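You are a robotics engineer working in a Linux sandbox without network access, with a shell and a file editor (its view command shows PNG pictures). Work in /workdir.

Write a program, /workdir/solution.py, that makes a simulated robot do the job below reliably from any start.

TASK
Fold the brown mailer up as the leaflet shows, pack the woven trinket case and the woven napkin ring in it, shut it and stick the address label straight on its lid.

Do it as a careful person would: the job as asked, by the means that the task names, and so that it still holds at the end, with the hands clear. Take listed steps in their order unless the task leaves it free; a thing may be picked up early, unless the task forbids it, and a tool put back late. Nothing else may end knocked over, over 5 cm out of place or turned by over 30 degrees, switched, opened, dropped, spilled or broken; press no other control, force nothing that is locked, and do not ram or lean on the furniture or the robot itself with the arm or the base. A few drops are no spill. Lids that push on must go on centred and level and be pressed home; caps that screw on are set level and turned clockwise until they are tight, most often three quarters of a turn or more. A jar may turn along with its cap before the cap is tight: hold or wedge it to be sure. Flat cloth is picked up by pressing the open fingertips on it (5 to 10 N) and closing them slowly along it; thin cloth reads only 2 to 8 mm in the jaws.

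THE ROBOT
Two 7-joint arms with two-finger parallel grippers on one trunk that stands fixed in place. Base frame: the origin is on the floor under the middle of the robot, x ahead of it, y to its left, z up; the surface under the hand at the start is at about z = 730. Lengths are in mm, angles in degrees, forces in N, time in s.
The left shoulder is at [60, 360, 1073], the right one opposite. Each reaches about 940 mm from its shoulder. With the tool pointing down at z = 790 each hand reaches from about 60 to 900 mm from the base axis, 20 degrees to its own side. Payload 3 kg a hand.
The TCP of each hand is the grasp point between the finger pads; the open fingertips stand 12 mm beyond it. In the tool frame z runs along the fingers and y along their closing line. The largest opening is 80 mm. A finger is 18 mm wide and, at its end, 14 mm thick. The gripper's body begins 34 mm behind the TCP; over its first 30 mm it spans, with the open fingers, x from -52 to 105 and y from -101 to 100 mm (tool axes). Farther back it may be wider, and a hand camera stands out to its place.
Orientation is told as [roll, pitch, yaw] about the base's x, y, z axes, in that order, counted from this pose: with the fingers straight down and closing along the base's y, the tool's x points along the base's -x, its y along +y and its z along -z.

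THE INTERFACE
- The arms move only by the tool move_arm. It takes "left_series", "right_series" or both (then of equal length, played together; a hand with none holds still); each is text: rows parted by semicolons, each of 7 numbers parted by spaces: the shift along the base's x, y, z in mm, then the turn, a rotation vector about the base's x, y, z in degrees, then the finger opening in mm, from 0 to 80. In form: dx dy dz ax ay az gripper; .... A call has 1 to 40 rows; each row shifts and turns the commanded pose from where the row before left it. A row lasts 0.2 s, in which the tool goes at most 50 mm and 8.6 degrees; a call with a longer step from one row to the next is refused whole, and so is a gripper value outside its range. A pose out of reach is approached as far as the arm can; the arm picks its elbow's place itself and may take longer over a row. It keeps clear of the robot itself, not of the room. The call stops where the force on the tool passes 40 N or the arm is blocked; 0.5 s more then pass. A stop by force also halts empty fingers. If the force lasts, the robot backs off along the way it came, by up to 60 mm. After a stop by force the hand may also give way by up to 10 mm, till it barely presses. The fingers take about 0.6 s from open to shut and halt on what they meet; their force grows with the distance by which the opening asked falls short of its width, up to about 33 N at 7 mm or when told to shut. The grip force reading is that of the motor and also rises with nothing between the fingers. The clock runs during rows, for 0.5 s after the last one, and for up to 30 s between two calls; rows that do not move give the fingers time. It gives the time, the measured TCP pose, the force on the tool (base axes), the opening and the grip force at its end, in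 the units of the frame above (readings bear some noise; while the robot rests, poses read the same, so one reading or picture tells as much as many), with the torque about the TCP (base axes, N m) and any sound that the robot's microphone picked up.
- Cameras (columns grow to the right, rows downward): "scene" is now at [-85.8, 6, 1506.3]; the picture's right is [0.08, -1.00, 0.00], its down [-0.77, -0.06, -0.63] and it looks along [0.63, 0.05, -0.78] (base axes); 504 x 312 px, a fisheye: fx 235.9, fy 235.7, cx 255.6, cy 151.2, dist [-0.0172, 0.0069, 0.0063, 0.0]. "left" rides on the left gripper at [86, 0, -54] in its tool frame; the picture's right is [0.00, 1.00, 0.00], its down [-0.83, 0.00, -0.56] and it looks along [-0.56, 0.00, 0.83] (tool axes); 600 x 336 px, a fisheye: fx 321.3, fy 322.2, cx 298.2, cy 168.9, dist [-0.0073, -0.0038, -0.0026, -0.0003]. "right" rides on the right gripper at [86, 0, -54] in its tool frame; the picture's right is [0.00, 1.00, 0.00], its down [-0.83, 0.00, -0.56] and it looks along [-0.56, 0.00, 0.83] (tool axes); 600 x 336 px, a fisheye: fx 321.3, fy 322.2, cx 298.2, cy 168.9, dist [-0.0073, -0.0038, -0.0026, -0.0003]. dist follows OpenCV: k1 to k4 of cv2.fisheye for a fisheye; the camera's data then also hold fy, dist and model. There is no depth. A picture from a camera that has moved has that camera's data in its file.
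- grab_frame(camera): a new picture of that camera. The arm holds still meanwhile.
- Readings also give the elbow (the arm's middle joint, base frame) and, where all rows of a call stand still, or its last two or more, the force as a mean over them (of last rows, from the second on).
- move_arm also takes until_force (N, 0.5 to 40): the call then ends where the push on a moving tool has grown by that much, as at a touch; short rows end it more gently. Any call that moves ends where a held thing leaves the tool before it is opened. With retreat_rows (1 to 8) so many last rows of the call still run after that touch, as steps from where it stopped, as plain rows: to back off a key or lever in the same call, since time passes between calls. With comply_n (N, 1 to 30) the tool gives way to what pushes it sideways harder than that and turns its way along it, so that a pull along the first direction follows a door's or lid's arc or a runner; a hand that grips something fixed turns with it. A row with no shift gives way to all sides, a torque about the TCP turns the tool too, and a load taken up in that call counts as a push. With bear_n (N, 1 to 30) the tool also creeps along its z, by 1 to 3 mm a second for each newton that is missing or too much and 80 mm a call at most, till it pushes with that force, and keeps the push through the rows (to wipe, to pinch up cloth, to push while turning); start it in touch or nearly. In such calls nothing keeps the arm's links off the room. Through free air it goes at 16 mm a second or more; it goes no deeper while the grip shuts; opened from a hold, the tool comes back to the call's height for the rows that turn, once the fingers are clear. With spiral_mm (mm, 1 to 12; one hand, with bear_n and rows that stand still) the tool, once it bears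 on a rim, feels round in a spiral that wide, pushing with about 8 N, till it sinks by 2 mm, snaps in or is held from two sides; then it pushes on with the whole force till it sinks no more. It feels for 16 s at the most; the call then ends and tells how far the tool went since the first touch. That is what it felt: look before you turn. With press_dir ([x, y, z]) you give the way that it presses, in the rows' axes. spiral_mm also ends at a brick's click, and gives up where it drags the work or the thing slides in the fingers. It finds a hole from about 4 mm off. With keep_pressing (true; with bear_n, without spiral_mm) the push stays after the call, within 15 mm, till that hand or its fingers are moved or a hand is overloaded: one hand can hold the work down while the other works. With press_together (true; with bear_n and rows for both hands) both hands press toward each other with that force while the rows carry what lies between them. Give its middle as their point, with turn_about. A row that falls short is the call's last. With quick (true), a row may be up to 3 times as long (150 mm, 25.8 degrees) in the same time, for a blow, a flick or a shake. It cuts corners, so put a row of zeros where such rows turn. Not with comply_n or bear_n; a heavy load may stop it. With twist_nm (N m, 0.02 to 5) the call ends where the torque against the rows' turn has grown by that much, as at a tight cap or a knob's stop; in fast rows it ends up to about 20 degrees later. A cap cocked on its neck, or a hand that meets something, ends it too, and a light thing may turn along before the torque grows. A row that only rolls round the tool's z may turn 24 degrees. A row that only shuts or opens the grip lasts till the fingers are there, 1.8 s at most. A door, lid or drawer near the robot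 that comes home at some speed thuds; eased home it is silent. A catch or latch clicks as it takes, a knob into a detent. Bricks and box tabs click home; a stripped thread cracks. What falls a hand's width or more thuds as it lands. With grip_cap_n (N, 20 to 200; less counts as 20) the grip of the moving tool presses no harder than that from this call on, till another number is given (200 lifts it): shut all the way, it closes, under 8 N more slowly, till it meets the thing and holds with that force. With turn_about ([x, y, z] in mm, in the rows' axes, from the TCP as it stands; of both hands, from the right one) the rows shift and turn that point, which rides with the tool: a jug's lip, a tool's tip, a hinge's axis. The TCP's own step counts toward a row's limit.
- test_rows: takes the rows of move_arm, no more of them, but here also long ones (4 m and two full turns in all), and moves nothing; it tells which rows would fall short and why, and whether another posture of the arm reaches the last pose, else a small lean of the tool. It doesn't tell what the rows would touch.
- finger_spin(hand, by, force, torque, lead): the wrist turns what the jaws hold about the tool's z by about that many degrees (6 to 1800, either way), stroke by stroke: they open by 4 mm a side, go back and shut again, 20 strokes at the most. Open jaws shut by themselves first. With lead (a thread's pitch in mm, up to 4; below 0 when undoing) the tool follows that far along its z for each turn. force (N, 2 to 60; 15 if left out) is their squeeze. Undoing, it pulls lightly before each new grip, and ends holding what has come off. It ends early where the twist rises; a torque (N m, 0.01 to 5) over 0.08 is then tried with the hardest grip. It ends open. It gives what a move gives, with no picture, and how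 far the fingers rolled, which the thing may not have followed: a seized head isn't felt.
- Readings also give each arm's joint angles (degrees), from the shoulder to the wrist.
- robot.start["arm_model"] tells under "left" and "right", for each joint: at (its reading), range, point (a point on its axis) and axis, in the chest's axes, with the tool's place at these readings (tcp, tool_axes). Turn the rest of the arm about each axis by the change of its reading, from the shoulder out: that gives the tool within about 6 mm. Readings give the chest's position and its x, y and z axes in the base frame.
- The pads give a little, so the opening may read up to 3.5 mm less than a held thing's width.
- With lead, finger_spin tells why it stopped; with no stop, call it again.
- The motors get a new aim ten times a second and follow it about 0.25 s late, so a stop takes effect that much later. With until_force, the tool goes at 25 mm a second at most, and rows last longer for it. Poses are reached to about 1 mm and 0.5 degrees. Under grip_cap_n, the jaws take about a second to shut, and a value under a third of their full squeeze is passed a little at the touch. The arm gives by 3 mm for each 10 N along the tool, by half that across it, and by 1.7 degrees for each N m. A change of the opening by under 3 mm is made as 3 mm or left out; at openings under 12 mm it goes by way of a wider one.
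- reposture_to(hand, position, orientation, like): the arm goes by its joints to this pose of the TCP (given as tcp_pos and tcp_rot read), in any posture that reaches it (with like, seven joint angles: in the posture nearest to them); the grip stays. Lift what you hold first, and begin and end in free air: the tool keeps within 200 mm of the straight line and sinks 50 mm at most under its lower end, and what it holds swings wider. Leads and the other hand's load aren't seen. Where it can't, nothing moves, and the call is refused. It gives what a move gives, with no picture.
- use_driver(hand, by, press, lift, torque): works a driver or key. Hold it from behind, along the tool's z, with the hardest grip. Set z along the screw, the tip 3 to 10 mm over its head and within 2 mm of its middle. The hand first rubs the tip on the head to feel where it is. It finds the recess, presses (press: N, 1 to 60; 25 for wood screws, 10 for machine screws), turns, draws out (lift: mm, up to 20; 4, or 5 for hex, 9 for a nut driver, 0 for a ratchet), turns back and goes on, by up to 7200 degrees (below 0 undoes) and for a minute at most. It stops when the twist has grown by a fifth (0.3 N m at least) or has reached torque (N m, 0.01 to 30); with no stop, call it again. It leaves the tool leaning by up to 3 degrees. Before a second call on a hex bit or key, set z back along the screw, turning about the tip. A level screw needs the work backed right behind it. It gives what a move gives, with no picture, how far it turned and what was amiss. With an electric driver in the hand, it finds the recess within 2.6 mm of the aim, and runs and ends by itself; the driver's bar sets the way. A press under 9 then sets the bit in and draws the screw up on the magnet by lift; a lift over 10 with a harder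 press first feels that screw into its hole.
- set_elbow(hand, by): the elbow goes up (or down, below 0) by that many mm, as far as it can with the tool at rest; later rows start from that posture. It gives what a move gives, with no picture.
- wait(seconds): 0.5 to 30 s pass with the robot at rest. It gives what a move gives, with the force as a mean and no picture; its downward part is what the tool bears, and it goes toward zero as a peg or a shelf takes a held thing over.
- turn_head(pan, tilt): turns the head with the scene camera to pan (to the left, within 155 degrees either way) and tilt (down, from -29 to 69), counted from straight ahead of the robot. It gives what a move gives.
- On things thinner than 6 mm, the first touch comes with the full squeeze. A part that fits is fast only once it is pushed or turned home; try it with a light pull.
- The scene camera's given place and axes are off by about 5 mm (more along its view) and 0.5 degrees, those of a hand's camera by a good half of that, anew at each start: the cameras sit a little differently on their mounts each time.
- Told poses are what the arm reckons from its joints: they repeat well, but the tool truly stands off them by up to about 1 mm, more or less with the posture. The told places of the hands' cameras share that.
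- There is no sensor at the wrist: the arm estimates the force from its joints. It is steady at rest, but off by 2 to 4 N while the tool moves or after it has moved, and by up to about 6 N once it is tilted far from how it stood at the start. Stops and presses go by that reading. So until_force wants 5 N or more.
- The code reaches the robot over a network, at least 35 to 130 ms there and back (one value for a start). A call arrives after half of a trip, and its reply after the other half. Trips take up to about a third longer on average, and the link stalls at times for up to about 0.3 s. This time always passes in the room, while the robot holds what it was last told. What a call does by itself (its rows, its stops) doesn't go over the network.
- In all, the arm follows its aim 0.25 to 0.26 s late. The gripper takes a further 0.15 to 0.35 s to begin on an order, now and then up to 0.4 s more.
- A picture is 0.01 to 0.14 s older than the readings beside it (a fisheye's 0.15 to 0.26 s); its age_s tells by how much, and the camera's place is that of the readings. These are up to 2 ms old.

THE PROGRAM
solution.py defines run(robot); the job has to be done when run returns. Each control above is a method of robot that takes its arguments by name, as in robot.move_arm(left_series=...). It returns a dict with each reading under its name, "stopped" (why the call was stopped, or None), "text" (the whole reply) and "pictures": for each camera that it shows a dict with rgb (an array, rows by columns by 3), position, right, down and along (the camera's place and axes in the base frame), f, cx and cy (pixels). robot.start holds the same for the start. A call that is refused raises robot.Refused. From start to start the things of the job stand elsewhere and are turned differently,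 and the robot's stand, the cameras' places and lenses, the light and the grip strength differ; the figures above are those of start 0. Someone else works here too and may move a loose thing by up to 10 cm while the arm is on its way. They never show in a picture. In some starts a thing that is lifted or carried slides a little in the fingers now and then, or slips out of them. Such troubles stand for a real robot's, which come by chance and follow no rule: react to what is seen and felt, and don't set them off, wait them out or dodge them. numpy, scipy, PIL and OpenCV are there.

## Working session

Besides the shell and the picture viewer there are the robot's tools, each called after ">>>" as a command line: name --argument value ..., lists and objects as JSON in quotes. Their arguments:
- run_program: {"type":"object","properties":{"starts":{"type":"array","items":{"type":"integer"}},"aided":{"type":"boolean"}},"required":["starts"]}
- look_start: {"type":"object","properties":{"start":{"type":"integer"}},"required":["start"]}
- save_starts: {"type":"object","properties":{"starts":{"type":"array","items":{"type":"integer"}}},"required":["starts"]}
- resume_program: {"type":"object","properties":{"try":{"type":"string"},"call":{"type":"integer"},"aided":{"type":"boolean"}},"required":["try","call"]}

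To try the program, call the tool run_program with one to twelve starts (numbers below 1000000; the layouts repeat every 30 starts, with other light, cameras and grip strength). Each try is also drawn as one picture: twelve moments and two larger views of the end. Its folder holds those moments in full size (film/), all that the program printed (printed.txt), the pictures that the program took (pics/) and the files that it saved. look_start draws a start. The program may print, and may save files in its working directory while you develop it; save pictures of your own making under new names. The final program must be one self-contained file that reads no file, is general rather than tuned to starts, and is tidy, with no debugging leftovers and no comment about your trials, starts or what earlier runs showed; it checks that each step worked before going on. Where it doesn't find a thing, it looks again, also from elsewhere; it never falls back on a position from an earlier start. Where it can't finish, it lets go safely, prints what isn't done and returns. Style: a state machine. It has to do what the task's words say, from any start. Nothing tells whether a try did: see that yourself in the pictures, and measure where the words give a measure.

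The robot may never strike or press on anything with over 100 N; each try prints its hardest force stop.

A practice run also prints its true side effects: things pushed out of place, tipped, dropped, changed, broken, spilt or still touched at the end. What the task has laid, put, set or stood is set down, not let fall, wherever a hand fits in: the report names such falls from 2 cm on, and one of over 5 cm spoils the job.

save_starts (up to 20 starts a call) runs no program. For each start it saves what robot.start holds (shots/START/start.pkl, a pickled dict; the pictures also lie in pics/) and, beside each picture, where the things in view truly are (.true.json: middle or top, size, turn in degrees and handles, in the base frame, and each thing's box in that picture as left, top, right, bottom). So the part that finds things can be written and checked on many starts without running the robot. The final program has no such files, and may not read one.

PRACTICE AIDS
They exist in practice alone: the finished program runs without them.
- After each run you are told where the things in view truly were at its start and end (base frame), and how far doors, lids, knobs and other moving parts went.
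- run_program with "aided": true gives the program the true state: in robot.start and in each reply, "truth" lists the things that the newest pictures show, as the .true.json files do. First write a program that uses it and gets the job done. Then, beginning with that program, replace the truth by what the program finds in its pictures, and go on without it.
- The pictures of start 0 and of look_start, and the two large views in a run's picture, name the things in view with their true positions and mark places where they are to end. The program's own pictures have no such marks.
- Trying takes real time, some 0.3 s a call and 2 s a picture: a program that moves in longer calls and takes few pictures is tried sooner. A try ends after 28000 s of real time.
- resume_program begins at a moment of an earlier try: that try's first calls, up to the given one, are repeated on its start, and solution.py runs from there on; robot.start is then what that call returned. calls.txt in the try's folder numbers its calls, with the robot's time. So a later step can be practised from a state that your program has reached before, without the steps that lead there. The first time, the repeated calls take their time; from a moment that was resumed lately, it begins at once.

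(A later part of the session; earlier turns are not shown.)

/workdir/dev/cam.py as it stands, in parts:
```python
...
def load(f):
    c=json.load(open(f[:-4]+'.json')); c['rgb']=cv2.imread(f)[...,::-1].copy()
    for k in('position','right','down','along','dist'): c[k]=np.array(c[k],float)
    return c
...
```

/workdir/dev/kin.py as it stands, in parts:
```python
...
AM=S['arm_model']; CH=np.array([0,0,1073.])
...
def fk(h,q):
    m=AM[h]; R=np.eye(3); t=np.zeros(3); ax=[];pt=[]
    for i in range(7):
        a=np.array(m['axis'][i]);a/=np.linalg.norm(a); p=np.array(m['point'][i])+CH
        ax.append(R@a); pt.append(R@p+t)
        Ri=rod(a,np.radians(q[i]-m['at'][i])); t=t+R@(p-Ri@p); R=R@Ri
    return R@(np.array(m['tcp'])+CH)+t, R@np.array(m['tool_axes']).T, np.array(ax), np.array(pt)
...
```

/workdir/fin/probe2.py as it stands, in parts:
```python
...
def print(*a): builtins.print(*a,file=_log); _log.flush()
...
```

```bash
cd /workdir; python3 - <<'E'
import pickle,json,glob
s=pickle.load(open('shots/0/start.pkl','rb'))
print(s.keys()); print(s['text'][:1500])
for t in json.load(open('shots/0/pics/000_scene.true.json'))['things']: print(t)
E
ls runs/057_start0 runs/057_start0/pics | head -40; cat runs/057_start0/printed.txt | head; head -20 runs/057_start0/calls.txt
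```

```text
dict_keys(['stopped', 'text', 'clock', 'left_tcp_pos', 'left_tcp_rot', 'left_wrist_force', 'left_torque', 'left_finger_gap', 'left_grasp_force', 'left_joint angles', 'left_elbow', 'right_tcp_pos', 'right_tcp_rot', 'right_wrist_force', 'right_torque', 'right_finger_gap', 'right_grasp_force', 'right_joint angles', 'right_elbow', 'chest position', 'chest axes', 'head pan, tilt', 'pictures', 'arm_model'])
clock: 0.0
left_tcp_pos: [624.6, 314.4, 1047.3]
left_tcp_rot: [0.0, 0.0, -0.1]
left_wrist_force: [0.0, 0.0, 0.0]
left_torque: [0.0, 0.0, 0.0]
left_finger_gap: 79.9
left_grasp_force: 0.0
left_joint angles: [5.5, 4.5, -1.0, 116.6, 0.0, 59.0, 4.5]
left_elbow: [166.1, 351.0, 1382.0]
right_tcp_pos: [591.0, -221.7, 999.2]
right_tcp_rot: [0.0, 0.0, 0.0]
right_wrist_force: [0.0, 0.0, 0.0]
right_torque: [0.0, 0.0, 0.0]
right_finger_gap: 79.9
right_grasp_force: 0.1
right_joint angles: [8.9, 4.9, 5.8, 123.7, -0.6, 51.4, 15.1]
right_elbow: [166.0, -334.8, 1380.9]
chest position: [0.1, 0.0, 1073.0]
chest axes: [[1.0, -0.0002, 0.0], [0.0002, 1.0, 0.0], [0.0, 0.0, 1.0]]
head pan, tilt: [4.4, 50.9]
{'name': 'brown mailer', 'centre': [410.0, -30.0, 731.0], 'size': [186.0, 103.0, 3.0], 'yaw': -84.0, 'tilt': 0, 'foot_top_z': [730.0, 733.0], 'box': [250, 167, 301, 190]}
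{'name': 'woven trinket case', 'centre': [421.0, 275.0, 741.0], 'size': [56.0, 56.0, 22.0], 'yaw': -167.0, 'tilt': 0, 'foot_top_z': [730.0, 752.0], 'box': [191, 163, 206, 175]}
{'name': 'brown mailer inside', 'top': [414.0, -30.0, 733.0], 'size': [142.0, 76.0], 'yaw': -84.0}
{'name': 'woven napkin ring', 'centre': [534.0, 216.0, 740.0], 'size': [50.0, 52.0, 21.0], 'yaw': 26.0, 'tilt': 0, 'foot_top_z': [730.0, 751.0], 'box': [212, 142, 223, 154]}
{'name': 'address label', 'centre': [689.0, -242.0, 805.0], 'size': [60.0, 80.0, 0.0], 'yaw': -92.0, 'tilt': 0, 'foot_top_z': [805.0, 806.0], 'box': [317, 112, 332, 125]}
{'name': 'label feeder', 'centre': [732.0, -243.0, 767.0], 'size': [120.0, 118.0, 75.0], 'yaw': -92.0, 'tilt': 0, 'foot_top_z': [730.0, 805.0], 'box': [307, 103, 337, 133]}
{'name': 'brown mailer right lid wing', 'centre': [578.0, -116.0, 731.0], 'handles': [[590.0, -134.0, 731.0]], 'moves': 'turns', 'axis': [-0.99, -0.1, 0.0], 'pivot': [574.0, -96.0, 731.0], 'now': 0.0, 'shut_open': [90.0, 0.0], 'box': [291, 138, 302, 155]}
{'name': 'brown mailer right back ear', 'centre': [499.0, -134.0, 731.0], 'handles': [[497.0, -151.0, 731.0]], 'moves': 'turns', 'axis': [-0.99, -0.1, 0.0], 'pivot': [499.0, -112.0, 731.0], 'now': 0.0, 'shut_open': [90.0, 0.0], 'box': [294, 155, 307, 165]}
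{'name': 'brown mailer right inner wall', 'centre': [429.0, -214.0, 731.0], 'handles': [[431.0, -234.0, 731.0]], 'moves': 'turns', 'axis': [-0.99, -0.1, 0.0], 'pivot': [426.0, -187.0, 731.0], 'now': -0.0, 'shut_open': [90.0, 0.0], 'box': [313, 166, 330, 188]}
{'name': 'brown mailer right wall top', 'centre': [425.0, -183.0, 731.0], 'moves': 'turns', 'axis': [-0.99, -0.1, 0.0], 'pivot': [425.0, -180.0, 731.0], 'now': -0.0, 'shut_open': [90.0, 0.0]}
{'name': 'brown mailer right outer wall', 'centre': [422.0, -152.0, 731.0], 'moves': 'turns', 'axis': [-0.99, -0.1, 0.0], 'pivot': [419.0, -123.0, 731.0], 'now': -0.0, 'shut_open': [90.0, 0.0], 'box': [297, 165, 315, 190]}
{'name': 'brown mailer lid', 'centre': [567.0, -14.0, 731.0], 'moves': 'turns', 'axis': [0.1, -0.99, 0.0], 'pivot': [518.0, -19.0, 731.0], 'now': -0.0, 'shut_open': [90.0, 0.0], 'box': [253, 137, 292, 156]}
{'name': 'brown mailer tuck flap', 'centre': [642.0, -6.0, 731.0], 'handles': [[659.0, -5.0, 731.0]], 'moves': 'turns', 'axis': [0.1, -0.99, 0.0], 'pivot': [617.0, -9.0, 731.0], 'now': -0.0, 'shut_open': [90.0, 0.0], 'box': [253, 129, 288, 138]}
{'name': 'brown mailer back wall', 'centre': [489.0, -22.0, 731.0], 'moves': 'turns', 'axis': [0.1, -0.99, 0.0], 'pivot': [461.0, -25.0, 731.0], 'now': -0.0, 'shut_open': [90.0, 0.0], 'box': [252, 155, 297, 167]}
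{'name': 'brown mailer right front ear', 'centre': [343.0, -150.0, 731.0], 'handles': [[349.0, -167.0, 731.0]], 'moves': 'turns', 'axis': [-0.99, -0.1, 0.0], 'pivot': [339.0, -128.0, 731.0], 'now': -0.0, 'shut_open': [90.0, 0.0], 'box': [300, 189, 313, 202]}
{'name': 'brown mailer left lid wing', 'centre': [557.0, 88.0, 731.0], 'handles': [[565.0, 108.0, 731.0]], 'moves': 'turns', 'axis': [0.99, 0.1, 0.0], 'pivot': [557.0, 67.0, 731.0], 'now': 0.0, 'shut_open': [90.0, 0.0], 'box': [241, 139, 253, 156]}
runs/057_start0:
calls.txt
film
film.png
log.txt
pics
printed.txt
solution.py

runs/057_start0/pics:
194_right.json
194_right.png
198_left.json
198_left.png
200_left.json
200_left.png
202_left.json
202_left.png
205_left.json
205_left.png
208_left.json
208_left.png
210_left.json
210_left.png
212_left.json
212_left.png
214_left.json
214_left.png
217_left.json
217_left.png
219_left.json
219_left.png
221_left.json
221_left.png
1 5.0 s move_arm
2 6.7 s move_arm
3 8.0 s move_arm
4 9.7 s move_arm
5 11.4 s move_arm
6 15.8 s move_arm
7 17.1 s move_arm
8 18.5 s move_arm
9 19.2 s move_arm
10 21.9 s move_arm
11 24.6 s move_arm
12 31.2 s wait
13 34.1 s move_arm
14 35.7 s move_arm
15 39.5 s move_arm
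16 40.2 s move_arm
17 42.0 s move_arm
18 46.7 s move_arm
19 50.4 s move_arm
20 52.2 s move_arm
```

```bash
cd /workdir; grep -l "grip_cap" dev/*.py runs/*/solution.py; f=$(grep -l "grip_cap" runs/*/solution.py | tail -1); sed -n '/^def main/,$p' $f | cut -c1-260; for k in 41 42 43; do echo "#### e$k"; cat dev/e$k.py | cut -c1-240; done; cat $(dirname $f)/log.txt | cut -c1-220 | head -40
```

```text
dev/e13.py
dev/e15.py
runs/016_start0/solution.py
runs/016_start6/solution.py
runs/018_start0/solution.py
runs/018_start6/solution.py
#### e41
def main(b):
    b.frame(491.5,-37,-89); no=lambda t:0
    b.g[L]=0
    b.by(R,(90,0,40))
    wingin(b,R,1,no)
    b.by(R,(0,0,-2))
    b.go(L,(None,None,40)); b.by(L,(-12,0,70)); b.by(L,(-110,0,70)); b.S('free')
    tucksweep(b,L,-1,no)
    tuckout(b,L,-1,no)
    wingin(b,L,-1,no)
    b.wait(3)
    wingout(b,L,-1,no)
    b.pic('scene'); b.S('end')
#### e42
def main(b):
    b.frame(491.5,-37,-89); no=lambda t:0
    b.g[R]=0
    b.go(L,at((-170,20,200),side_hand(-1,0,10,0)))
    wingout(b,R,1,no)
    b.go(R,at((200,20,170),side_hand(1,0,15,0)))
    b.pic('scene'); b.frame(); b.S('both out')
    shutlid(b,L,-1,no)
    b.by(L,(-150,0,30))
    b.pic('scene'); b.S('end')
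#### e43
def main(b):
    b.frame(491.5,-37,-89); no=lambda t:0
    b.g[L]=0
    b.by(R,(90,0,40))
    wingin(b,R,1,no)
    b.by(R,(0,0,-2))
    b.go(L,(None,None,40)); b.by(L,(-12,0,70)); b.by(L,(-110,0,70)); b.S('free')
    wingin(b,L,-1,no)
    wingout(b,L,-1,no)
    b.go(L,at((-190,70,200),side_hand(-1,0,15,0)))
    tucksweep(b,L,-1,no)
    palmon(b,L,-1,no)
    wingout(b,R,1,no)
    b.go(R,at((220,20,170),side_hand(1,0,15,0)))
    shutlid(b,L,-1,no)
    b.by(L,(-150,0,30))
    b.wait(5)
    b.pic('scene'); b.S('end')
   J [18 50 15 88  1 82 19] [ 41  28  10 130 -12  23  72] elb [ 332  250 1216] [ 219 -204 1312]
5 t7 touch l[-20.1  10.7  23. ] F[ 1 -2 -2] r[   0.7 -120.8   12.5] F[ 0 -2  1] | 512 32 731 -102 0  
7 t11 hold l[-19.7  10.5  17.7] F[-3 -9 16] r[  -0.3 -121.1   12.6] F[ 1 -1  3] | 512 32 731 -102 0  
8 t12 push3 l[-19.7   8.7  17.9] F[ 0  2 11] r[  -0.3 -121.1   12.6] F[ 1 -1  3] | 510 32 731 -102 0  
9 t14  up l[-19.7   8.6  17.8] F[ 0  2 11] r[  -0.1 -120.7   16. ] F[ 1 -1 -1] | 510 32 731 -102 0  
   !! ['stopped in row 4 (left hand): the force on the tool passed its limit at 40 N (the readings are from after the stop); the commanded pose is now the measured one'] [18.4 54.2 14.2 86.   0.6 79.1 18.6]
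12 t18  down l[-19.5   9.8  17.9] F[ 2 -2  0] r[  -0.2 -120.5   12.6] F[ 1 -1  2] | 511 32 731 -102 0  
13 t20  push l[-19.8   8.   17.6] F[ 1  1 13] r[  -0.1 -120.4   12.6] F[0 0 2] | 509 32 731 -102 0  
14 t21   to4 l[-19.9   7.9  17.6] F[ 1  1 12] r[   0.6 -121.1   16.9] F[-1 -1 -1] | 509 32 731 -102 0  
15 t23   to8 l[-19.9   7.8  17.6] F[ 1  1 12] r[   0.2 -120.4   20.3] F[ 1 -1 -1] | 509 32 731 -102 0  
16 t24   to14 l[-19.9   7.8  17.6] F[ 1  1 12] r[   0.1 -119.9   26.5] F[ 1 -1 -1] | 509 32 731 -102 0  
20 t30  down l[-19.7   9.9  17.8] F[ 0 -9 16] r[   0.5 -121.8   13. ] F[ 1 -1  0] | 511 32 731 -102 0  
21 t31 push5 l[-20.    6.4  17.8] F[ 0  3 10] r[   0.6 -121.7   12.9] F[ 1 -2  0] | 508 32 731 -102 0  
22 t33  up l[-19.9   6.3  17.8] F[ 0  3 11] r[   0.3 -121.3   16.3] F[ 0 -2 -2] | 508 32 731 -102 0  
   !! ['stopped in row 5 (left hand): the force on the tool passed its limit at 40 N (the readings are from after the stop); the commanded pose is now the measured one'] [18.4 54.  14.1 86.3  0.6 79.  18.4]
25 t37  down l[-19.8   8.4  17.9] F[ 0 -3 -1] r[   0.4 -121.3   12.5] F[ 2 -2  2] | 509 32 731 -102 0  front=0.7
26 t39  push l[-19.6   6.   17.8] F[0 2 9] r[   0.3 -121.3   12.5] F[ 1 -2  2] | 508 32 731 -102 0  front=0.7
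27 t40   to4 l[-19.6   6.   17.8] F[0 2 9] r[   0.1 -121.4   16.4] F[ 1 -3 -2] | 508 32 731 -102 0  front=0.8
28 t42   to8 l[-19.5   5.9  17.8] F[0 1 9] r[   0.3 -120.8   20.9] F[ 0 -2 -3] | 508 32 731 -102 0  front=0.8
29 t43   to14 l[-19.5   5.9  17.8] F[ 0  1 10] r[   0.2 -120.5   26.3] F[ 0 -2 -2] | 508 32 731 -102 0  front=0.8
   !! ['stopped in row 5 (left hand): the force on the tool passed its limit at 40 N (the readings are from after the stop); the commanded pose is now the measured one'] [18.6 54.4 14.1 85.7  0.6 79.6 18.5]
33 t49  down l[-19.2   9.1  18. ] F[ 1 -2  1] r[   0.3 -120.6   12.5] F[-1  0  1] | 511 31 731 -102 0  front=0.8 Louter=0.4
34 t51 push7 l[-19.1   5.7  17.8] F[ 0  4 12] r[   0.5 -121.1   12.6] F[-1 -2  2] | 508 32 731 -102 0  
35 t53  up l[-19.1   5.6  17.8] F[ 0  4 12] r[   0.4 -121.3   16.1] F[-1 -3 -1] | 508 32 731 -102 0  
38 t58  down l[-18.4   9.5  17.8] F[ 0 -8 18] r[  -0.2 -120.8   12.6] F[0 0 2] | 511 30 731 -102 0  front=0.9 Louter=0.6
39 t60  push l[-19.2   5.7  17.8] F[ 1  4 13] r[  -0.2 -121.1   12.6] F[ 0 -1  3] | 508 32 731 -102 0  front=0.9 Louter=0.4
40 t61   to4 l[-19.3   5.6  17.8] F[ 1  4 14] r[   0.2 -121.3   16.2] F[ 0 -1 -2] | 508 32 731 -102 0  front=1.1 Louter=0.4
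41 t62   to8 l[-19.3   5.5  17.8] F[ 1  4 14] r[  -0.3 -120.4   20.7] F[ 0 -1 -1] | 508 32 731 -102 0  front=1.1 Louter=0.4
42 t64   to14 l[-19.2   5.4  17.8] F[ 1  4 14] r[   0.5 -120.3   26.1] F[ 0 -1 -2] | 508 32 731 -102 0  front=1.1 Louter=0.4
46 t70  down l[-18.5  10.1  17.6] F[-1 -7 16] r[   0.2 -121.2   12.8] F[1 0 1] | 512 30 731 -102 0  front=1.1 LbackEar=0.4 Louter=0.5
```

```bash
cd /workdir; for k in 13 15; do echo "#### e$k"; cat dev/e$k.py | cut -c1-240; done | head -70; cat runs/058_start1/log.txt | cut -c1-200 | head -30; cat runs/057_start0/printed.txt | head -40; tail -3 runs/057_start0/log.txt
```

```text
#### e13
def run(robot):
    b=Bot(robot); b.frame()
    edge=b.o[0]<430
    H=hand(90,15,90); P=hand(-90)
    b.mv([at((-110,60,130),hand(180),g=60),at((-5,42,40),H,low(H))],[at((90,-110,130),P,g=40),at((0,-128,40),P)]); b.J()
    b.pic(R)
    face=(-9,0,12.3)
    def hold(dv=0,w=-3.5): b.go(L,at((-5,42+dv,w),H,low(H)),step=1.5)
    b.go(L,at((-5,42,8),H,low(H)))
    v0=-51.5
    def pt(th,pre=0,ov=12,z=0):
        if th<=90: return at((0,v0-(57-pre)*cos(th)-1.4*sin(th),z+57*sin(th)-ov),P,face)
        r=57-ov
        return at((0,v0-r*cos(th)-1.4*sin(th),1.4+r*sin(th)-1.4*cos(th)),P,face)
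    if edge:
        hold(); b.S('hold')
        b.go(R,at((0,-114,-12),P,face))
        def Pt(t): return pt(t,max(0,4.5-max(0,t-20)/10))
        b.go(R,Pt(0),step=1); b.S('pre')
        cur=0
    else:
        b.go(R,at((0,-112,3.5),P,face)); b.go(R,at((0,-112,-4),P,face),step=0.5,until_force=5); b.S('touch'); z0=b.pos(R)[2]-12.3
        b.go(R,at((0,-112,z0-0.7),P,face),step=0.5)
        hold(); b.S('hold')
        v0=-55
        ok=False
        for k,(pre,up) in enumerate([(2,4),(3.5,4),(3.5,4),(5,4)]):
            hold(-3.5-pre); b.S('push%d'%pre)
            b.go(R,at((0,-112,z0+up),P,face),step=1); b.S(' up')
            hold(-1); b.go(R,at((0,-112,z0+1.2),P,face),step=1.5); b.go(R,at((0,-112,z0-0.7),P,face),step=0.5); b.S(' down',th=0.3)
            hold(-3.5-pre); b.S(' push',th=0.3)
            for t in(4,8,14):
                b.go(R,pt(t,0,0,z0),step=1.5); b.S('  to%d'%t,th=0.3)
            if b.ang('front')>9: ok=True; break
            hold(-1); b.go(R,at((0,-112,z0+14),P,face)); b.go(R,at((0,-112,z0+1.2),P,face),step=2); b.go(R,at((0,-112,z0-0.7),P,face),step=0.5); b.S(' down',th=0.3)
        if not ok: return
        v0-=pre
        def Pt(t): return pt(t,max(0,pre-max(0,t-20)/10),min(12,(t-14)*0.3))
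        cur=14
    for top in(5,10,20,40):
        if top>cur: b.go(R,*[Pt(t) for t in np.arange(cur+2,top+.1,2)],step=4); b.S('to%d'%top); cur=top
    for top in [60,90]:
        b.go(R,*[Pt(t) for t in np.linspace(cur,top,int((top-cur)/5)+1)[1:]]); b.S('to%d'%top)
        cur=max(25,top-55)
        b.go(R,*[pt(t,0,14) for t in np.linspace(top,cur,6)[1:]]); b.S('   back to %d'%cur)
    if b.ang('front')<40: return
    b.mv([(b.cmd(L)+V(0,0,80),),at((-60,-51,110),hand(180),g=60)],[(b.cmd(R)+V(0,-10,60),),at((220,-60,140),hand(0))])
    b.frame(); b.pic(R)
    G=hand(180); 
    def pin(th,r=24,g=None): 
        M=rot(U,-(th-90))@G
        return at((-45,-51.5-r*cos(th),1.4+r*sin(th)),M,g=g)
    b.go(L,pin(90,70),pin(90)); b.S('open'); 
    for top in(90,105,115,122):
        b.go(L,(None,None,0),grip_cap_n=200); b.S('shut')
        if top>90: b.go(L,pin(top),ang=4); b.S('pin%d'%top); b.go(L,pin(90),ang=4)
        b.go(L,(None,None,50)); b.S('   open')
    b.wait(5); b.S('wait'); b.J()
    b.pic('scene')
#### e15
def run(robot):
    b=Bot(robot); b.frame()
    edge=b.o[0]<430
    H=hand(-90,40,90); P=hand(-90)
    b.mv([at((-110,60,130),hand(-90,20,90),g=70),at((-20,10,40),H,low(H))],[at((90,-110,130),P,g=40),at((0,-128,40),P)]); b.J()
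    b.pic(R)
    face=(-9,0,12.3)
    def hold(dv=0,w=-3): b.go(L,at((-20,10+dv,w),H,low(H)),step=1.5)
    b.go(L,at((-20,10,8),H,low(H)))
   J [  8  31  10 132 -17  17 -58] [ 11  48   9  98 -11  35 -64] elb [ 290  315 1301] [ 340 -291 1226]
left touch -4.618527782440651e-14 [-1.   2.   1.9]
right touch -0.09999999999995524 [ 0.4 -1.1  0.3]
in [610.  26.  87.] z [np.float64(0.8), np.float64(1.0)] [array([-1.5,  1.9, -0.3]), array([2.1, 0.4, 0.4])] 8.1 {}
want [590.   18.   43.5] [589.  17.  46.] z [np.float64(0.7), np.float64(0.8)] [array([-2.2,  0.5,  0.6]), array([ 1.5, -0.1,  0.4])] 11.6 {}
want [570.  10.   0.] [569.  10.   1.] z [np.float64(0.3), np.float64(0.6)] [array([-1.6,  0.6, -0.8]), array([ 0.1, -1.1, -0.1])] 14.9 {}
out [569.  10.   1.] z [np.float64(100.2), np.float64(99.7)] [array([-0.2, -0.7, -0.7]), array([1.1, 1.2, 0.7])] 16.4 {}
   J [ 24  26  10 144 -24  11 -33] [ 18  60   8  74  -9  47 -62] elb [ 248  259 1320] [ 355 -251 1161]
left touch -0.09999999999995524 [-0.8  0.9  0.1]
   !! ['stopped in row 1 (right hand): the force on the tool passed its limit at 40 N (the readings are from after the stop); the commanded pose is now the measured one'] [ 18.3  60.8   7.5  73.5  -9.
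right touch -0.19999999999997797 [2.2 0.2 1.8]
in [569.  10.   1.] z [np.float64(1.1), np.float64(0.8)] [array([-2.2,  1.9,  1. ]), array([ 1.1, -1.3,  1.3])] 23.8 {}
want [524.5   0.  -44.5] [527.   3. -43.] z [np.float64(0.9), np.float64(1.3)] [array([-3.3,  1.2,  0. ]), array([0.3, 0.9, 1.3])] 26.3 {}
want [480. -10. -90.] [494.  -9. -86.] z [np.float64(0.7), np.float64(0.4)] [array([ 0.9,  7.2, -0.8]), array([-1.9, -5.3,  1.9])] 28.8 {}
out [493.  -9. -87.] z [np.float64(99.3), np.float64(99.1)] [array([-2.4,  0.5, -0.9]), array([ 0. , -0.9,  1.4])] 30.3 {}
   J [ 16  24  10 150 -31   8 -35] [ 13  36   6 123 -10  22 -62] elb [ 252  292 1329] [ 302 -293 1282]
   !! ['stopped in row 1 (left hand): the force on the tool passed its limit at 40 N (the readings are from after the stop); the commanded pose is now the measured one'] [ 16.9  25.4   8.1 149.4 -31.8
left touch 0.4999999999999538 [-1.  -1.  -0.4]
right touch 0.09999999999997655 [-0.9 -0.7  1.1]
in [493.  -9. -87.] z [np.float64(0.1), np.float64(-0.0)] [array([-1.2,  1.2, -0.8]), array([ 0.5, -0.5,  2.5])] 36.8 {}
want [471.5   0.5 -93.5] [476.   1. -95.] z [np.float64(0.2), np.float64(-0.1)] [array([-0.1, -0.8, -0.6]), array([0.4, 0.7, 0.8])] 38.1 {}
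want [ 450.   10. -100.] [ 456.   10. -102.] z [np.float64(0.4), np.float64(0.3)] [array([-2. ,  0.9, -1.3]), array([1.7, 0. , 2.5])] 39.4 {}
out [ 455.   10. -102.] z [np.float64(99.5), np.float64(99.6)] [array([-1. ,  0.7, -1.6]), array([1.1, 0.1, 1.5])] 40.9 {}
    label [502.0, -58.0, 789.0] -87.0 2 [60.0, 80.0, 0.0] [787.0, 791.0] True gap 12.2 ['taken']
24 t329 look l[ 24.    8.9 178.9] F[0 3 0] r[175.3 -68.1 163. ] F[ 3 -1  2] | 490 -33 731 -88 0 (old) back=91 front=89 Linner=92 Lwing=91 Louter=90 Ltop=88 lid=91 Rinner=88 Rwing=89 Router=90 Rtop=91 tuck=88
    label [502.0, -58.0, 789.0] -87.0 2 [60.0, 80.0, 0.0] [787.0, 791.0] True gap 12.2 ['taken']
```

```bash
cd /workdir; cat dev/kin.py; cat runs/061_start4/log.txt | cut -c1-230
```

```text
import numpy as np, pickle
from lib0 import *
S=pickle.load(open('/workdir/shots/0/start.pkl','rb'))
AM=S['arm_model']; CH=np.array([0,0,1073.])
def rod(a,t):
    K=np.array([[0,-a[2],a[1]],[a[2],0,-a[0]],[-a[1],a[0],0]]); return np.eye(3)+np.sin(t)*K+(1-np.cos(t))*K@K
def fk(h,q):
    m=AM[h]; R=np.eye(3); t=np.zeros(3); ax=[];pt=[]
    for i in range(7):
        a=np.array(m['axis'][i]);a/=np.linalg.norm(a); p=np.array(m['point'][i])+CH
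        ax.append(R@a); pt.append(R@p+t)
        Ri=rod(a,np.radians(q[i]-m['at'][i])); t=t+R@(p-Ri@p); R=R@Ri
    return R@(np.array(m['tcp'])+CH)+t, R@np.array(m['tool_axes']).T, np.array(ax), np.array(pt)
def ik(h,p,Rt,q0=None,it=150):
    m=AM[h]; rg=np.array(m['range']); q=np.array(m['at'] if q0 is None else q0,float)
    for k in range(it):
        P,R,ax,pt=fk(h,q)
        e=np.r_[(p-P)/1000,Rot.from_matrix(Rt@R.T).as_rotvec()*0.3]
        J=np.vstack([np.cross(ax,(P-pt)/1000).T,ax.T*0.3])
        Ji=J.T@np.linalg.inv(J@J.T+1e-5*np.eye(6))
        lo=(q-rg[:,0]);hi=(rg[:,1]-q)
        g=(np.exp(-lo/12)-np.exp(-hi/12))*0.3; g[2]-=np.radians(q[2])*0.01; g[4]-=np.radians(q[4])*0.01
        dq=Ji@e; n=np.abs(dq).max(); dq*=min(1,0.2/(n+1e-9))
        dq+= (np.eye(7)-Ji@J)@g*(1 if k<it-8 else 0)
        q=np.clip(q+np.degrees(dq),rg[:,0],rg[:,1])
    P,R,ax,pt=fk(h,q)
    err=np.linalg.norm(p-P)+np.degrees(np.linalg.norm(Rot.from_matrix(Rt@R.T).as_rotvec()))
    return q,err,np.minimum(q-rg[:,0],rg[:,1]-q).min(),pt
if __name__=='__main__':
    np.set_printoptions(precision=0,suppress=True)
    print(fk('right',[124.3, 51.4, -47.2, 169.3, -0.1, -32.9, 85.7])[0])
    for x in(320,400,480,560,640):
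        for nm,z,cam in [('down',(0,0,-1),(0,-1,0)),('in30',(0,.5,-.87),(0,1,0)),('in30c',(0,.5,-.87),(0,-1,0)),('in60',(0,.87,-.5),(0,1,0)),('in90',(0,1,0),(0,0,1)),('fw30',(.5,0,-.87),(-1,0,0)),('fw45',(.7,0,-.7),(1,0,0)),('bk45',(-.7,0,-.7),(-1,0,0))]:
            q=None
            for s in(0.3,0.6,1):
                Rt=tool(z,cam); rv=Rot.from_matrix(Rt@rpy(0,0,90).T).as_rotvec(); 
                q,e,m,pt=ik('right',V(x,-80,760),Rot.from_rotvec(rv*s).as_matrix()@rpy(0,0,90),q,60)
            print(x,nm,q,'err %.0f margin %.0f'%(e,m),pt[3])
== 425 165 worker 1
start ([56, 17, -22, 156, 97, 12, -151], [179, 238, 1352]) ([36, -3, -3, 148, 26, 30, -79], [116, -325, 1393]) t8
     [('backear', '19:other arm:12.0'), ('flap', '21:other arm:8.0')]
  lean18 []
holder-30 ([94, 30, -56, 157, 100, 29, -146], [116, 160, 1325]) ([36, -3, -3, 148, 26, 30, -79], [116, -325, 1393]) t13
     [('backear', '18:other arm:6.0'), ('flap', '22:other arm:5.0'), ('take', '3:other arm:58.0')] [-0.02105657  0.12171005  0.29783057]
worker-30 ([94, 30, -56, 157, 100, 29, -146], [116, 160, 1325]) ([-52, -24, 85, 144, 57, 45, -100], [49, -213, 1364]) t16
     [('backear', '18:other arm:6.0'), ('flap', '22:other arm:5.0'), ('take', '3:other arm:58.0')]
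holder-70 ([106, 43, -66, 158, 103, 43, -142], [64, 109, 1282]) ([-52, -24, 85, 144, 57, 45, -100], [49, -213, 1365]) t18
     [('backear', '19:other arm:35.0'), ('flap', '24:other arm:15.0'), ('take', '2:other arm:7.0')]
rest ([110, 39, -125, 148, 36, 62, -130], [67, 184, 1348]) ([-59, -32, 46, 149, 27, 58, -123], [51, -228, 1371]) t22
== 425 165 worker -1
start ([15, -13, -30, 154, 12, 42, -114], [70, 400, 1397]) ([44, 31, 9, 132, -9, 7, -30], [218, -187, 1300]) t33
     [('frontear', '1:joint 4 a:29.0')]
  lean18 [('frontear', '1:joint 4 a:29.0')]
holder-30 ([15, -13, -30, 154, 12, 42, -114], [70, 400, 1397]) ([13, 40, 35, 126, -60, 19, 7], [297, -255, 1272]) t38
     [('frontear', '1:joint 4 a:29.0')] [ 0.26471032 -0.01683362  0.38733185]
worker-30 ([50, -27, -69, 154, -16, 42, -93], [43, 500, 1368]) ([13, 40, 35, 126, -60, 19, 7], [297, -255, 1272]) t41
     [('frontear', '1:joint 4 a:29.0')]
holder-70 ([50, -27, -69, 154, -16, 42, -93], [43, 500, 1368]) ([-1, 50, 50, 124, -76, 31, 14], [337, -303, 1236]) t43
     [('frontear', '1:joint 4 a:29.0')]
rest ([36, -32, -47, 149, -27, 58, -80], [-1, 480, 1371]) ([-113, 70, 113, 144, -60, 86, -55], [20, -652, 1213]) t48
== 490 -60 worker 1
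start ([33, 28, 10, 138, 8, 4, -57], [238, 229, 1314]) ([23, -3, -22, 146, 22, 39, -106], [126, -365, 1393]) t59
     []
  lean18 []
holder-30 ([-2, 37, 35, 133, -61, 15, -5], [306, 322, 1285]) ([23, -3, -22, 146, 22, 39, -106], [126, -365, 1393]) t66
     [] [-0.7226265   0.84678473 -0.60067628]
worker-30 ([-2, 37, 35, 133, -61, 15, -6], [306, 322, 1285]) ([82, -23, -84, 146, -13, 37, -80], [126, -486, 1367]) t68
     []
holder-70 ([-19, 49, 52, 131, -79, 28, 3], [337, 389, 1244]) ([82, -23, -84, 146, -13, 37, -81], [126, -485, 1367]) t70
     []
rest ([-115, 66, 113, 145, -58, 82, -57], [14, 641, 1233]) ([44, -38, -54, 148, -34, 61, -75], [-4, -515, 1354]) t75
== 490 -60 worker -1
start ([26, 0, -9, 144, 25, 35, -94], [136, 337, 1390]) ([24, 23, 13, 148, 43, 1, -98], [232, -264, 1334]) t86
     [('backear', '19:other arm:12.0'), ('frontear', '11:other arm:11.0')]
  lean18 [('backear', '20:other arm:16.0')]
holder-30 ([26, 0, -9, 143, 25, 35, -94], [137, 337, 1390]) ([86, 33, -45, 142, 86, 26, -125], [134, -144, 1306]) t91
     [('backear', '18:other arm:17.0'), ('frontear', '10:other arm:11.0'), ('straighten', '6:other arm:4.0')] [-0.17883384 -0.07840321  0.0977933 ]
worker-30 ([104, -23, -90, 144, -16, 33, -64], [169, 460, 1364]) ([86, 33, -45, 142, 86, 26, -125], [134, -144, 1306]) t95
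     [('backear', '17:other arm:3.0'), ('straighten', '6:other arm:7.0')]
holder-70 ([104, -23, -90, 144, -15, 33, -64], [170, 460, 1364]) ([102, 46, -60, 142, 94, 41, -125], [78, -95, 1263]) t97
     [('backear', '17:other arm:3.0'), ('straighten', '7:other arm:24.0')]
rest ([51, -43, -59, 148, -41, 65, -70], [-4, 549, 1332]) ([115, 36, -129, 149, 32, 60, -127], [57, -204, 1360]) t101
== 490 60 worker 1
start ([22, 22, 14, 148, 41, 1, -96], [233, 268, 1334]) ([29, 0, -13, 143, 25, 35, -94], [137, -337, 1390]) t111
     [('backear', '19:other arm:10.0'), ('frontear', '11:other arm:10.0')]
  lean18 [('backear', '20:other arm:17.0')]
holder-30 ([87, 34, -46, 142, 86, 28, -124], [130, 140, 1304]) ([29, 0, -13, 143, 25, 35, -94], [137, -337, 1390]) t116
     [('backear', '18:other arm:17.0')] [ 0.49577004  0.03989019 -0.41614885]
worker-30 ([87, 34, -46, 142, 85, 27, -124], [131, 141, 1304]) ([104, -23, -90, 144, -15, 33, -65], [169, -459, 1364]) t119
     [('backear', '17:other arm:2.0')]
holder-70 ([100, 44, -59, 142, 92, 39, -124], [85, 100, 1269]) ([104, -23, -90, 144, -15, 33, -65], [169, -459, 1365]) t121
     [('backear', '17:other arm:2.0')]
rest ([117, 34, -130, 148, 30, 59, -125], [56, 214, 1365]) ([50, -43, -59, 147, -40, 65, -70], [-3, -546, 1334]) t125
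== 490 60 worker -1
start ([21, -3, -20, 145, 22, 39, -106], [127, 364, 1393]) ([34, 28, 9, 138, 10, 4, -59], [236, -226, 1314]) t136
     []
  lean18 []
holder-30 ([21, -3, -20, 145, 22, 39, -106], [127, 364, 1393]) ([0, 36, 33, 133, -58, 13, -8], [301, -315, 1289]) t141
     [] [-0.03685676  0.34372153  0.39144016]
worker-30 ([83, -23, -84, 146, -13, 38, -81], [127, 484, 1368]) ([0, 36, 33, 133, -58, 13, -8], [301, -315, 1288]) t144
     []
holder-70 ([83, -23, -84, 146, -13, 38, -81], [127, 484, 1368]) ([-17, 46, 50, 131, -76, 26, 2], [333, -378, 1252]) t146
     []
rest ([44, -38, -54, 148, -34, 61, -75], [-3, 515, 1353]) ([-115, 65, 114, 145, -57, 82, -58], [12, -639, 1237]) t150
== 490 230 worker 1
start ([27, 18, -9, 152, 75, 12, -146], [224, 292, 1347]) ([33, 10, 1, 131, 23, 33, -74], [172, -285, 1371]) t161
     [('flap', '22:other arm:20.0'), ('take', '3:other arm:58.0')]
  lean18 []
holder-30 ([73, 31, -53, 150, 90, 32, -151], [183, 182, 1317]) ([33, 10, 1, 131, 23, 33, -74], [171, -285, 1371]) t165
     [('flap', '21:other arm:11.0')] [ 0.30145659 -0.28228313 -0.09846957]
worker-30 ([73, 31, -53, 150, 90, 32, -151], [183, 182, 1317]) ([101, 26, -69, 128, 55, 47, -94], [104, -181, 1343]) t168
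     [('flap', '20:other arm:11.0')]
holder-70 ([86, 44, -64, 151, 95, 45, -150], [152, 121, 1275]) ([101, 26, -69, 128, 55, 47, -94], [105, -181, 1343]) t170
     [('flap', '21:other arm:9.0'), ('take', '2:other arm:20.0')]
rest ([106, 44, -121, 147, 41, 65, -134], [77, 160, 1331]) ([122, 31, -135, 149, 26, 57, -122], [48, -232, 1373]) t174
== 490 230 worker -1
start ([12, 2, -32, 139, 21, 47, -126], [148, 386, 1386]) ([44, 41, 9, 112, -8, 18, -32], [243, -164, 1260]) t189
     []
  lean18 []
holder-30 ([12, 2, -32, 139, 21, 47, -126], [148, 386, 1386]) ([21, 47, 31, 109, -46, 25, -7], [307, -221, 1236]) t194
     [] [ 0.70001351 -0.17858698 -0.49847099]
worker-30 ([64, 25, -86, 136, 47, 59, -144], [195, 272, 1357]) ([21, 47, 31, 109, -46, 25, -7], [307, -221, 1235]) t197
     []
holder-70 ([64, 25, -86, 136, 47, 59, -144], [195, 272, 1357]) ([6, 58, 49, 107, -68, 36, 3], [349, -268, 1195]) t199
     []
rest ([101, 50, -118, 147, 46, 69, -138], [90, 134, 1307]) ([-114, 66, 113, 145, -57, 83, -57], [15, -642, 1232]) t205
```

```bash
cd /workdir/dev; cat > t8.py <<'E'
from kin import *
np.set_printoptions(precision=0,suppress=True,linewidth=200)
print(AM['right']['range'])
def ik1(h,p,Rt,q,j1):
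    q=np.array(q,float); q[0]=j1
    for k in range(200):
        P,R,ax,pt=fk(h,q); e=np.r_[(p-P)/1000,Rot.from_matrix(Rt@R.T).as_rotvec()*0.3]
        J=np.vstack([np.cross(ax,(P-pt)/1000).T,ax.T*0.3])[:,1:]
        dq=np.linalg.solve(J.T@J+1e-5*np.eye(6),J.T@e); dq*=min(1,0.1/(abs(dq).max()+1e-9)); q[1:]+=np.degrees(dq)
    return q,np.linalg.norm(e),pt[3]
x=np.array([0,-1,0.]); Rt=np.column_stack([x,np.cross(x,[0,0,1]),[0,0,-1]])
for X in(450,520,560):
  for j1 in(-60,-75,-90,-105,-120,-135): print(X,*ik1('right',np.array([X,-440,1020.]),Rt,[j1,30,-j1,140,-25,55,-80],j1))
E
python3 t8.py
```

```text
[[-164.0, 164.0], [-99.0, 99.0], [-164.0, 164.0], [6.0, 174.0], [-164.0, 164.0], [-33.0, 179.0], [-209.0, 119.0]]
450 [ -60.  -32.   47.  149.   28.   58. -123.] 6.163757878703583e-16 [  51. -224. 1370.]
450 [ -75.  -44.   60.  147.   42.   66. -134.] 2.874732175872755e-16 [  79. -156. 1328.]
450 [-90. 115. 121. 141. -82. 128. -43.] 6.321602023745306e-16 [ 131. -665.  980.]
450 [-105.   86.  113.  143.  -69.  101.  -49.] 2.927325648125182e-16 [  52. -682. 1126.]
450 [-120.   56.  115.  146.  -51.   74.  -62.] 1.7611507391761065e-16 [   4. -606. 1280.]
450 [-135.   38.  126.  148.  -35.   61.  -74.] 2.885218316700339e-16 [  -3. -518. 1352.]
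520 [ -60.  -15.   49.  138.   14.   53. -111.] 2.0128062622131667e-16 [  98. -301. 1392.]
520 [ -75.  -22.   63.  137.   24.   56. -118.] 2.1502118794503633e-17 [ 109. -258. 1380.]
520 [-90.  94. 112. 131. -78. 110. -48.] 3.127698923992791e-16 [ 136. -677. 1082.]
520 [-105.   52.  105.  134.  -53.   74.  -61.] 1.0991756610727071e-16 [  76. -609. 1284.]
520 [-120.   26.  113.  137.  -29.   58.  -78.] 2.6323783222880033e-16 [  70. -494. 1371.]
520 [-135.   17.  127.  138.  -17.   54.  -87.] 7.097663872956169e-16 [  75. -439. 1390.]
560 [ -60.   -6.   50.  131.    5.   53. -103.] 2.549789721053021e-16 [ 126. -347. 1393.]
560 [ -75.   -8.   65.  131.   10.   53. -106.] 3.544785344177363e-16 [ 129. -329. 1391.]
560 [-90.  76. 105. 125. -70.  94. -53.] 3.5691024813176677e-16 [ 140. -661. 1170.]
560 [-105.   24.  100.  129.  -28.   58.  -79.] 3.5592811633850683e-16 [ 109. -492. 1368.]
560 [-120.   10.  112.  131.  -11.   54.  -91.] 6.771657115230885e-16 [ 115. -417. 1390.]
560 [-135.    6.  127.  131.   -6.   53.  -95.] 2.574293429258993e-16 [ 118. -396. 1392.]
```

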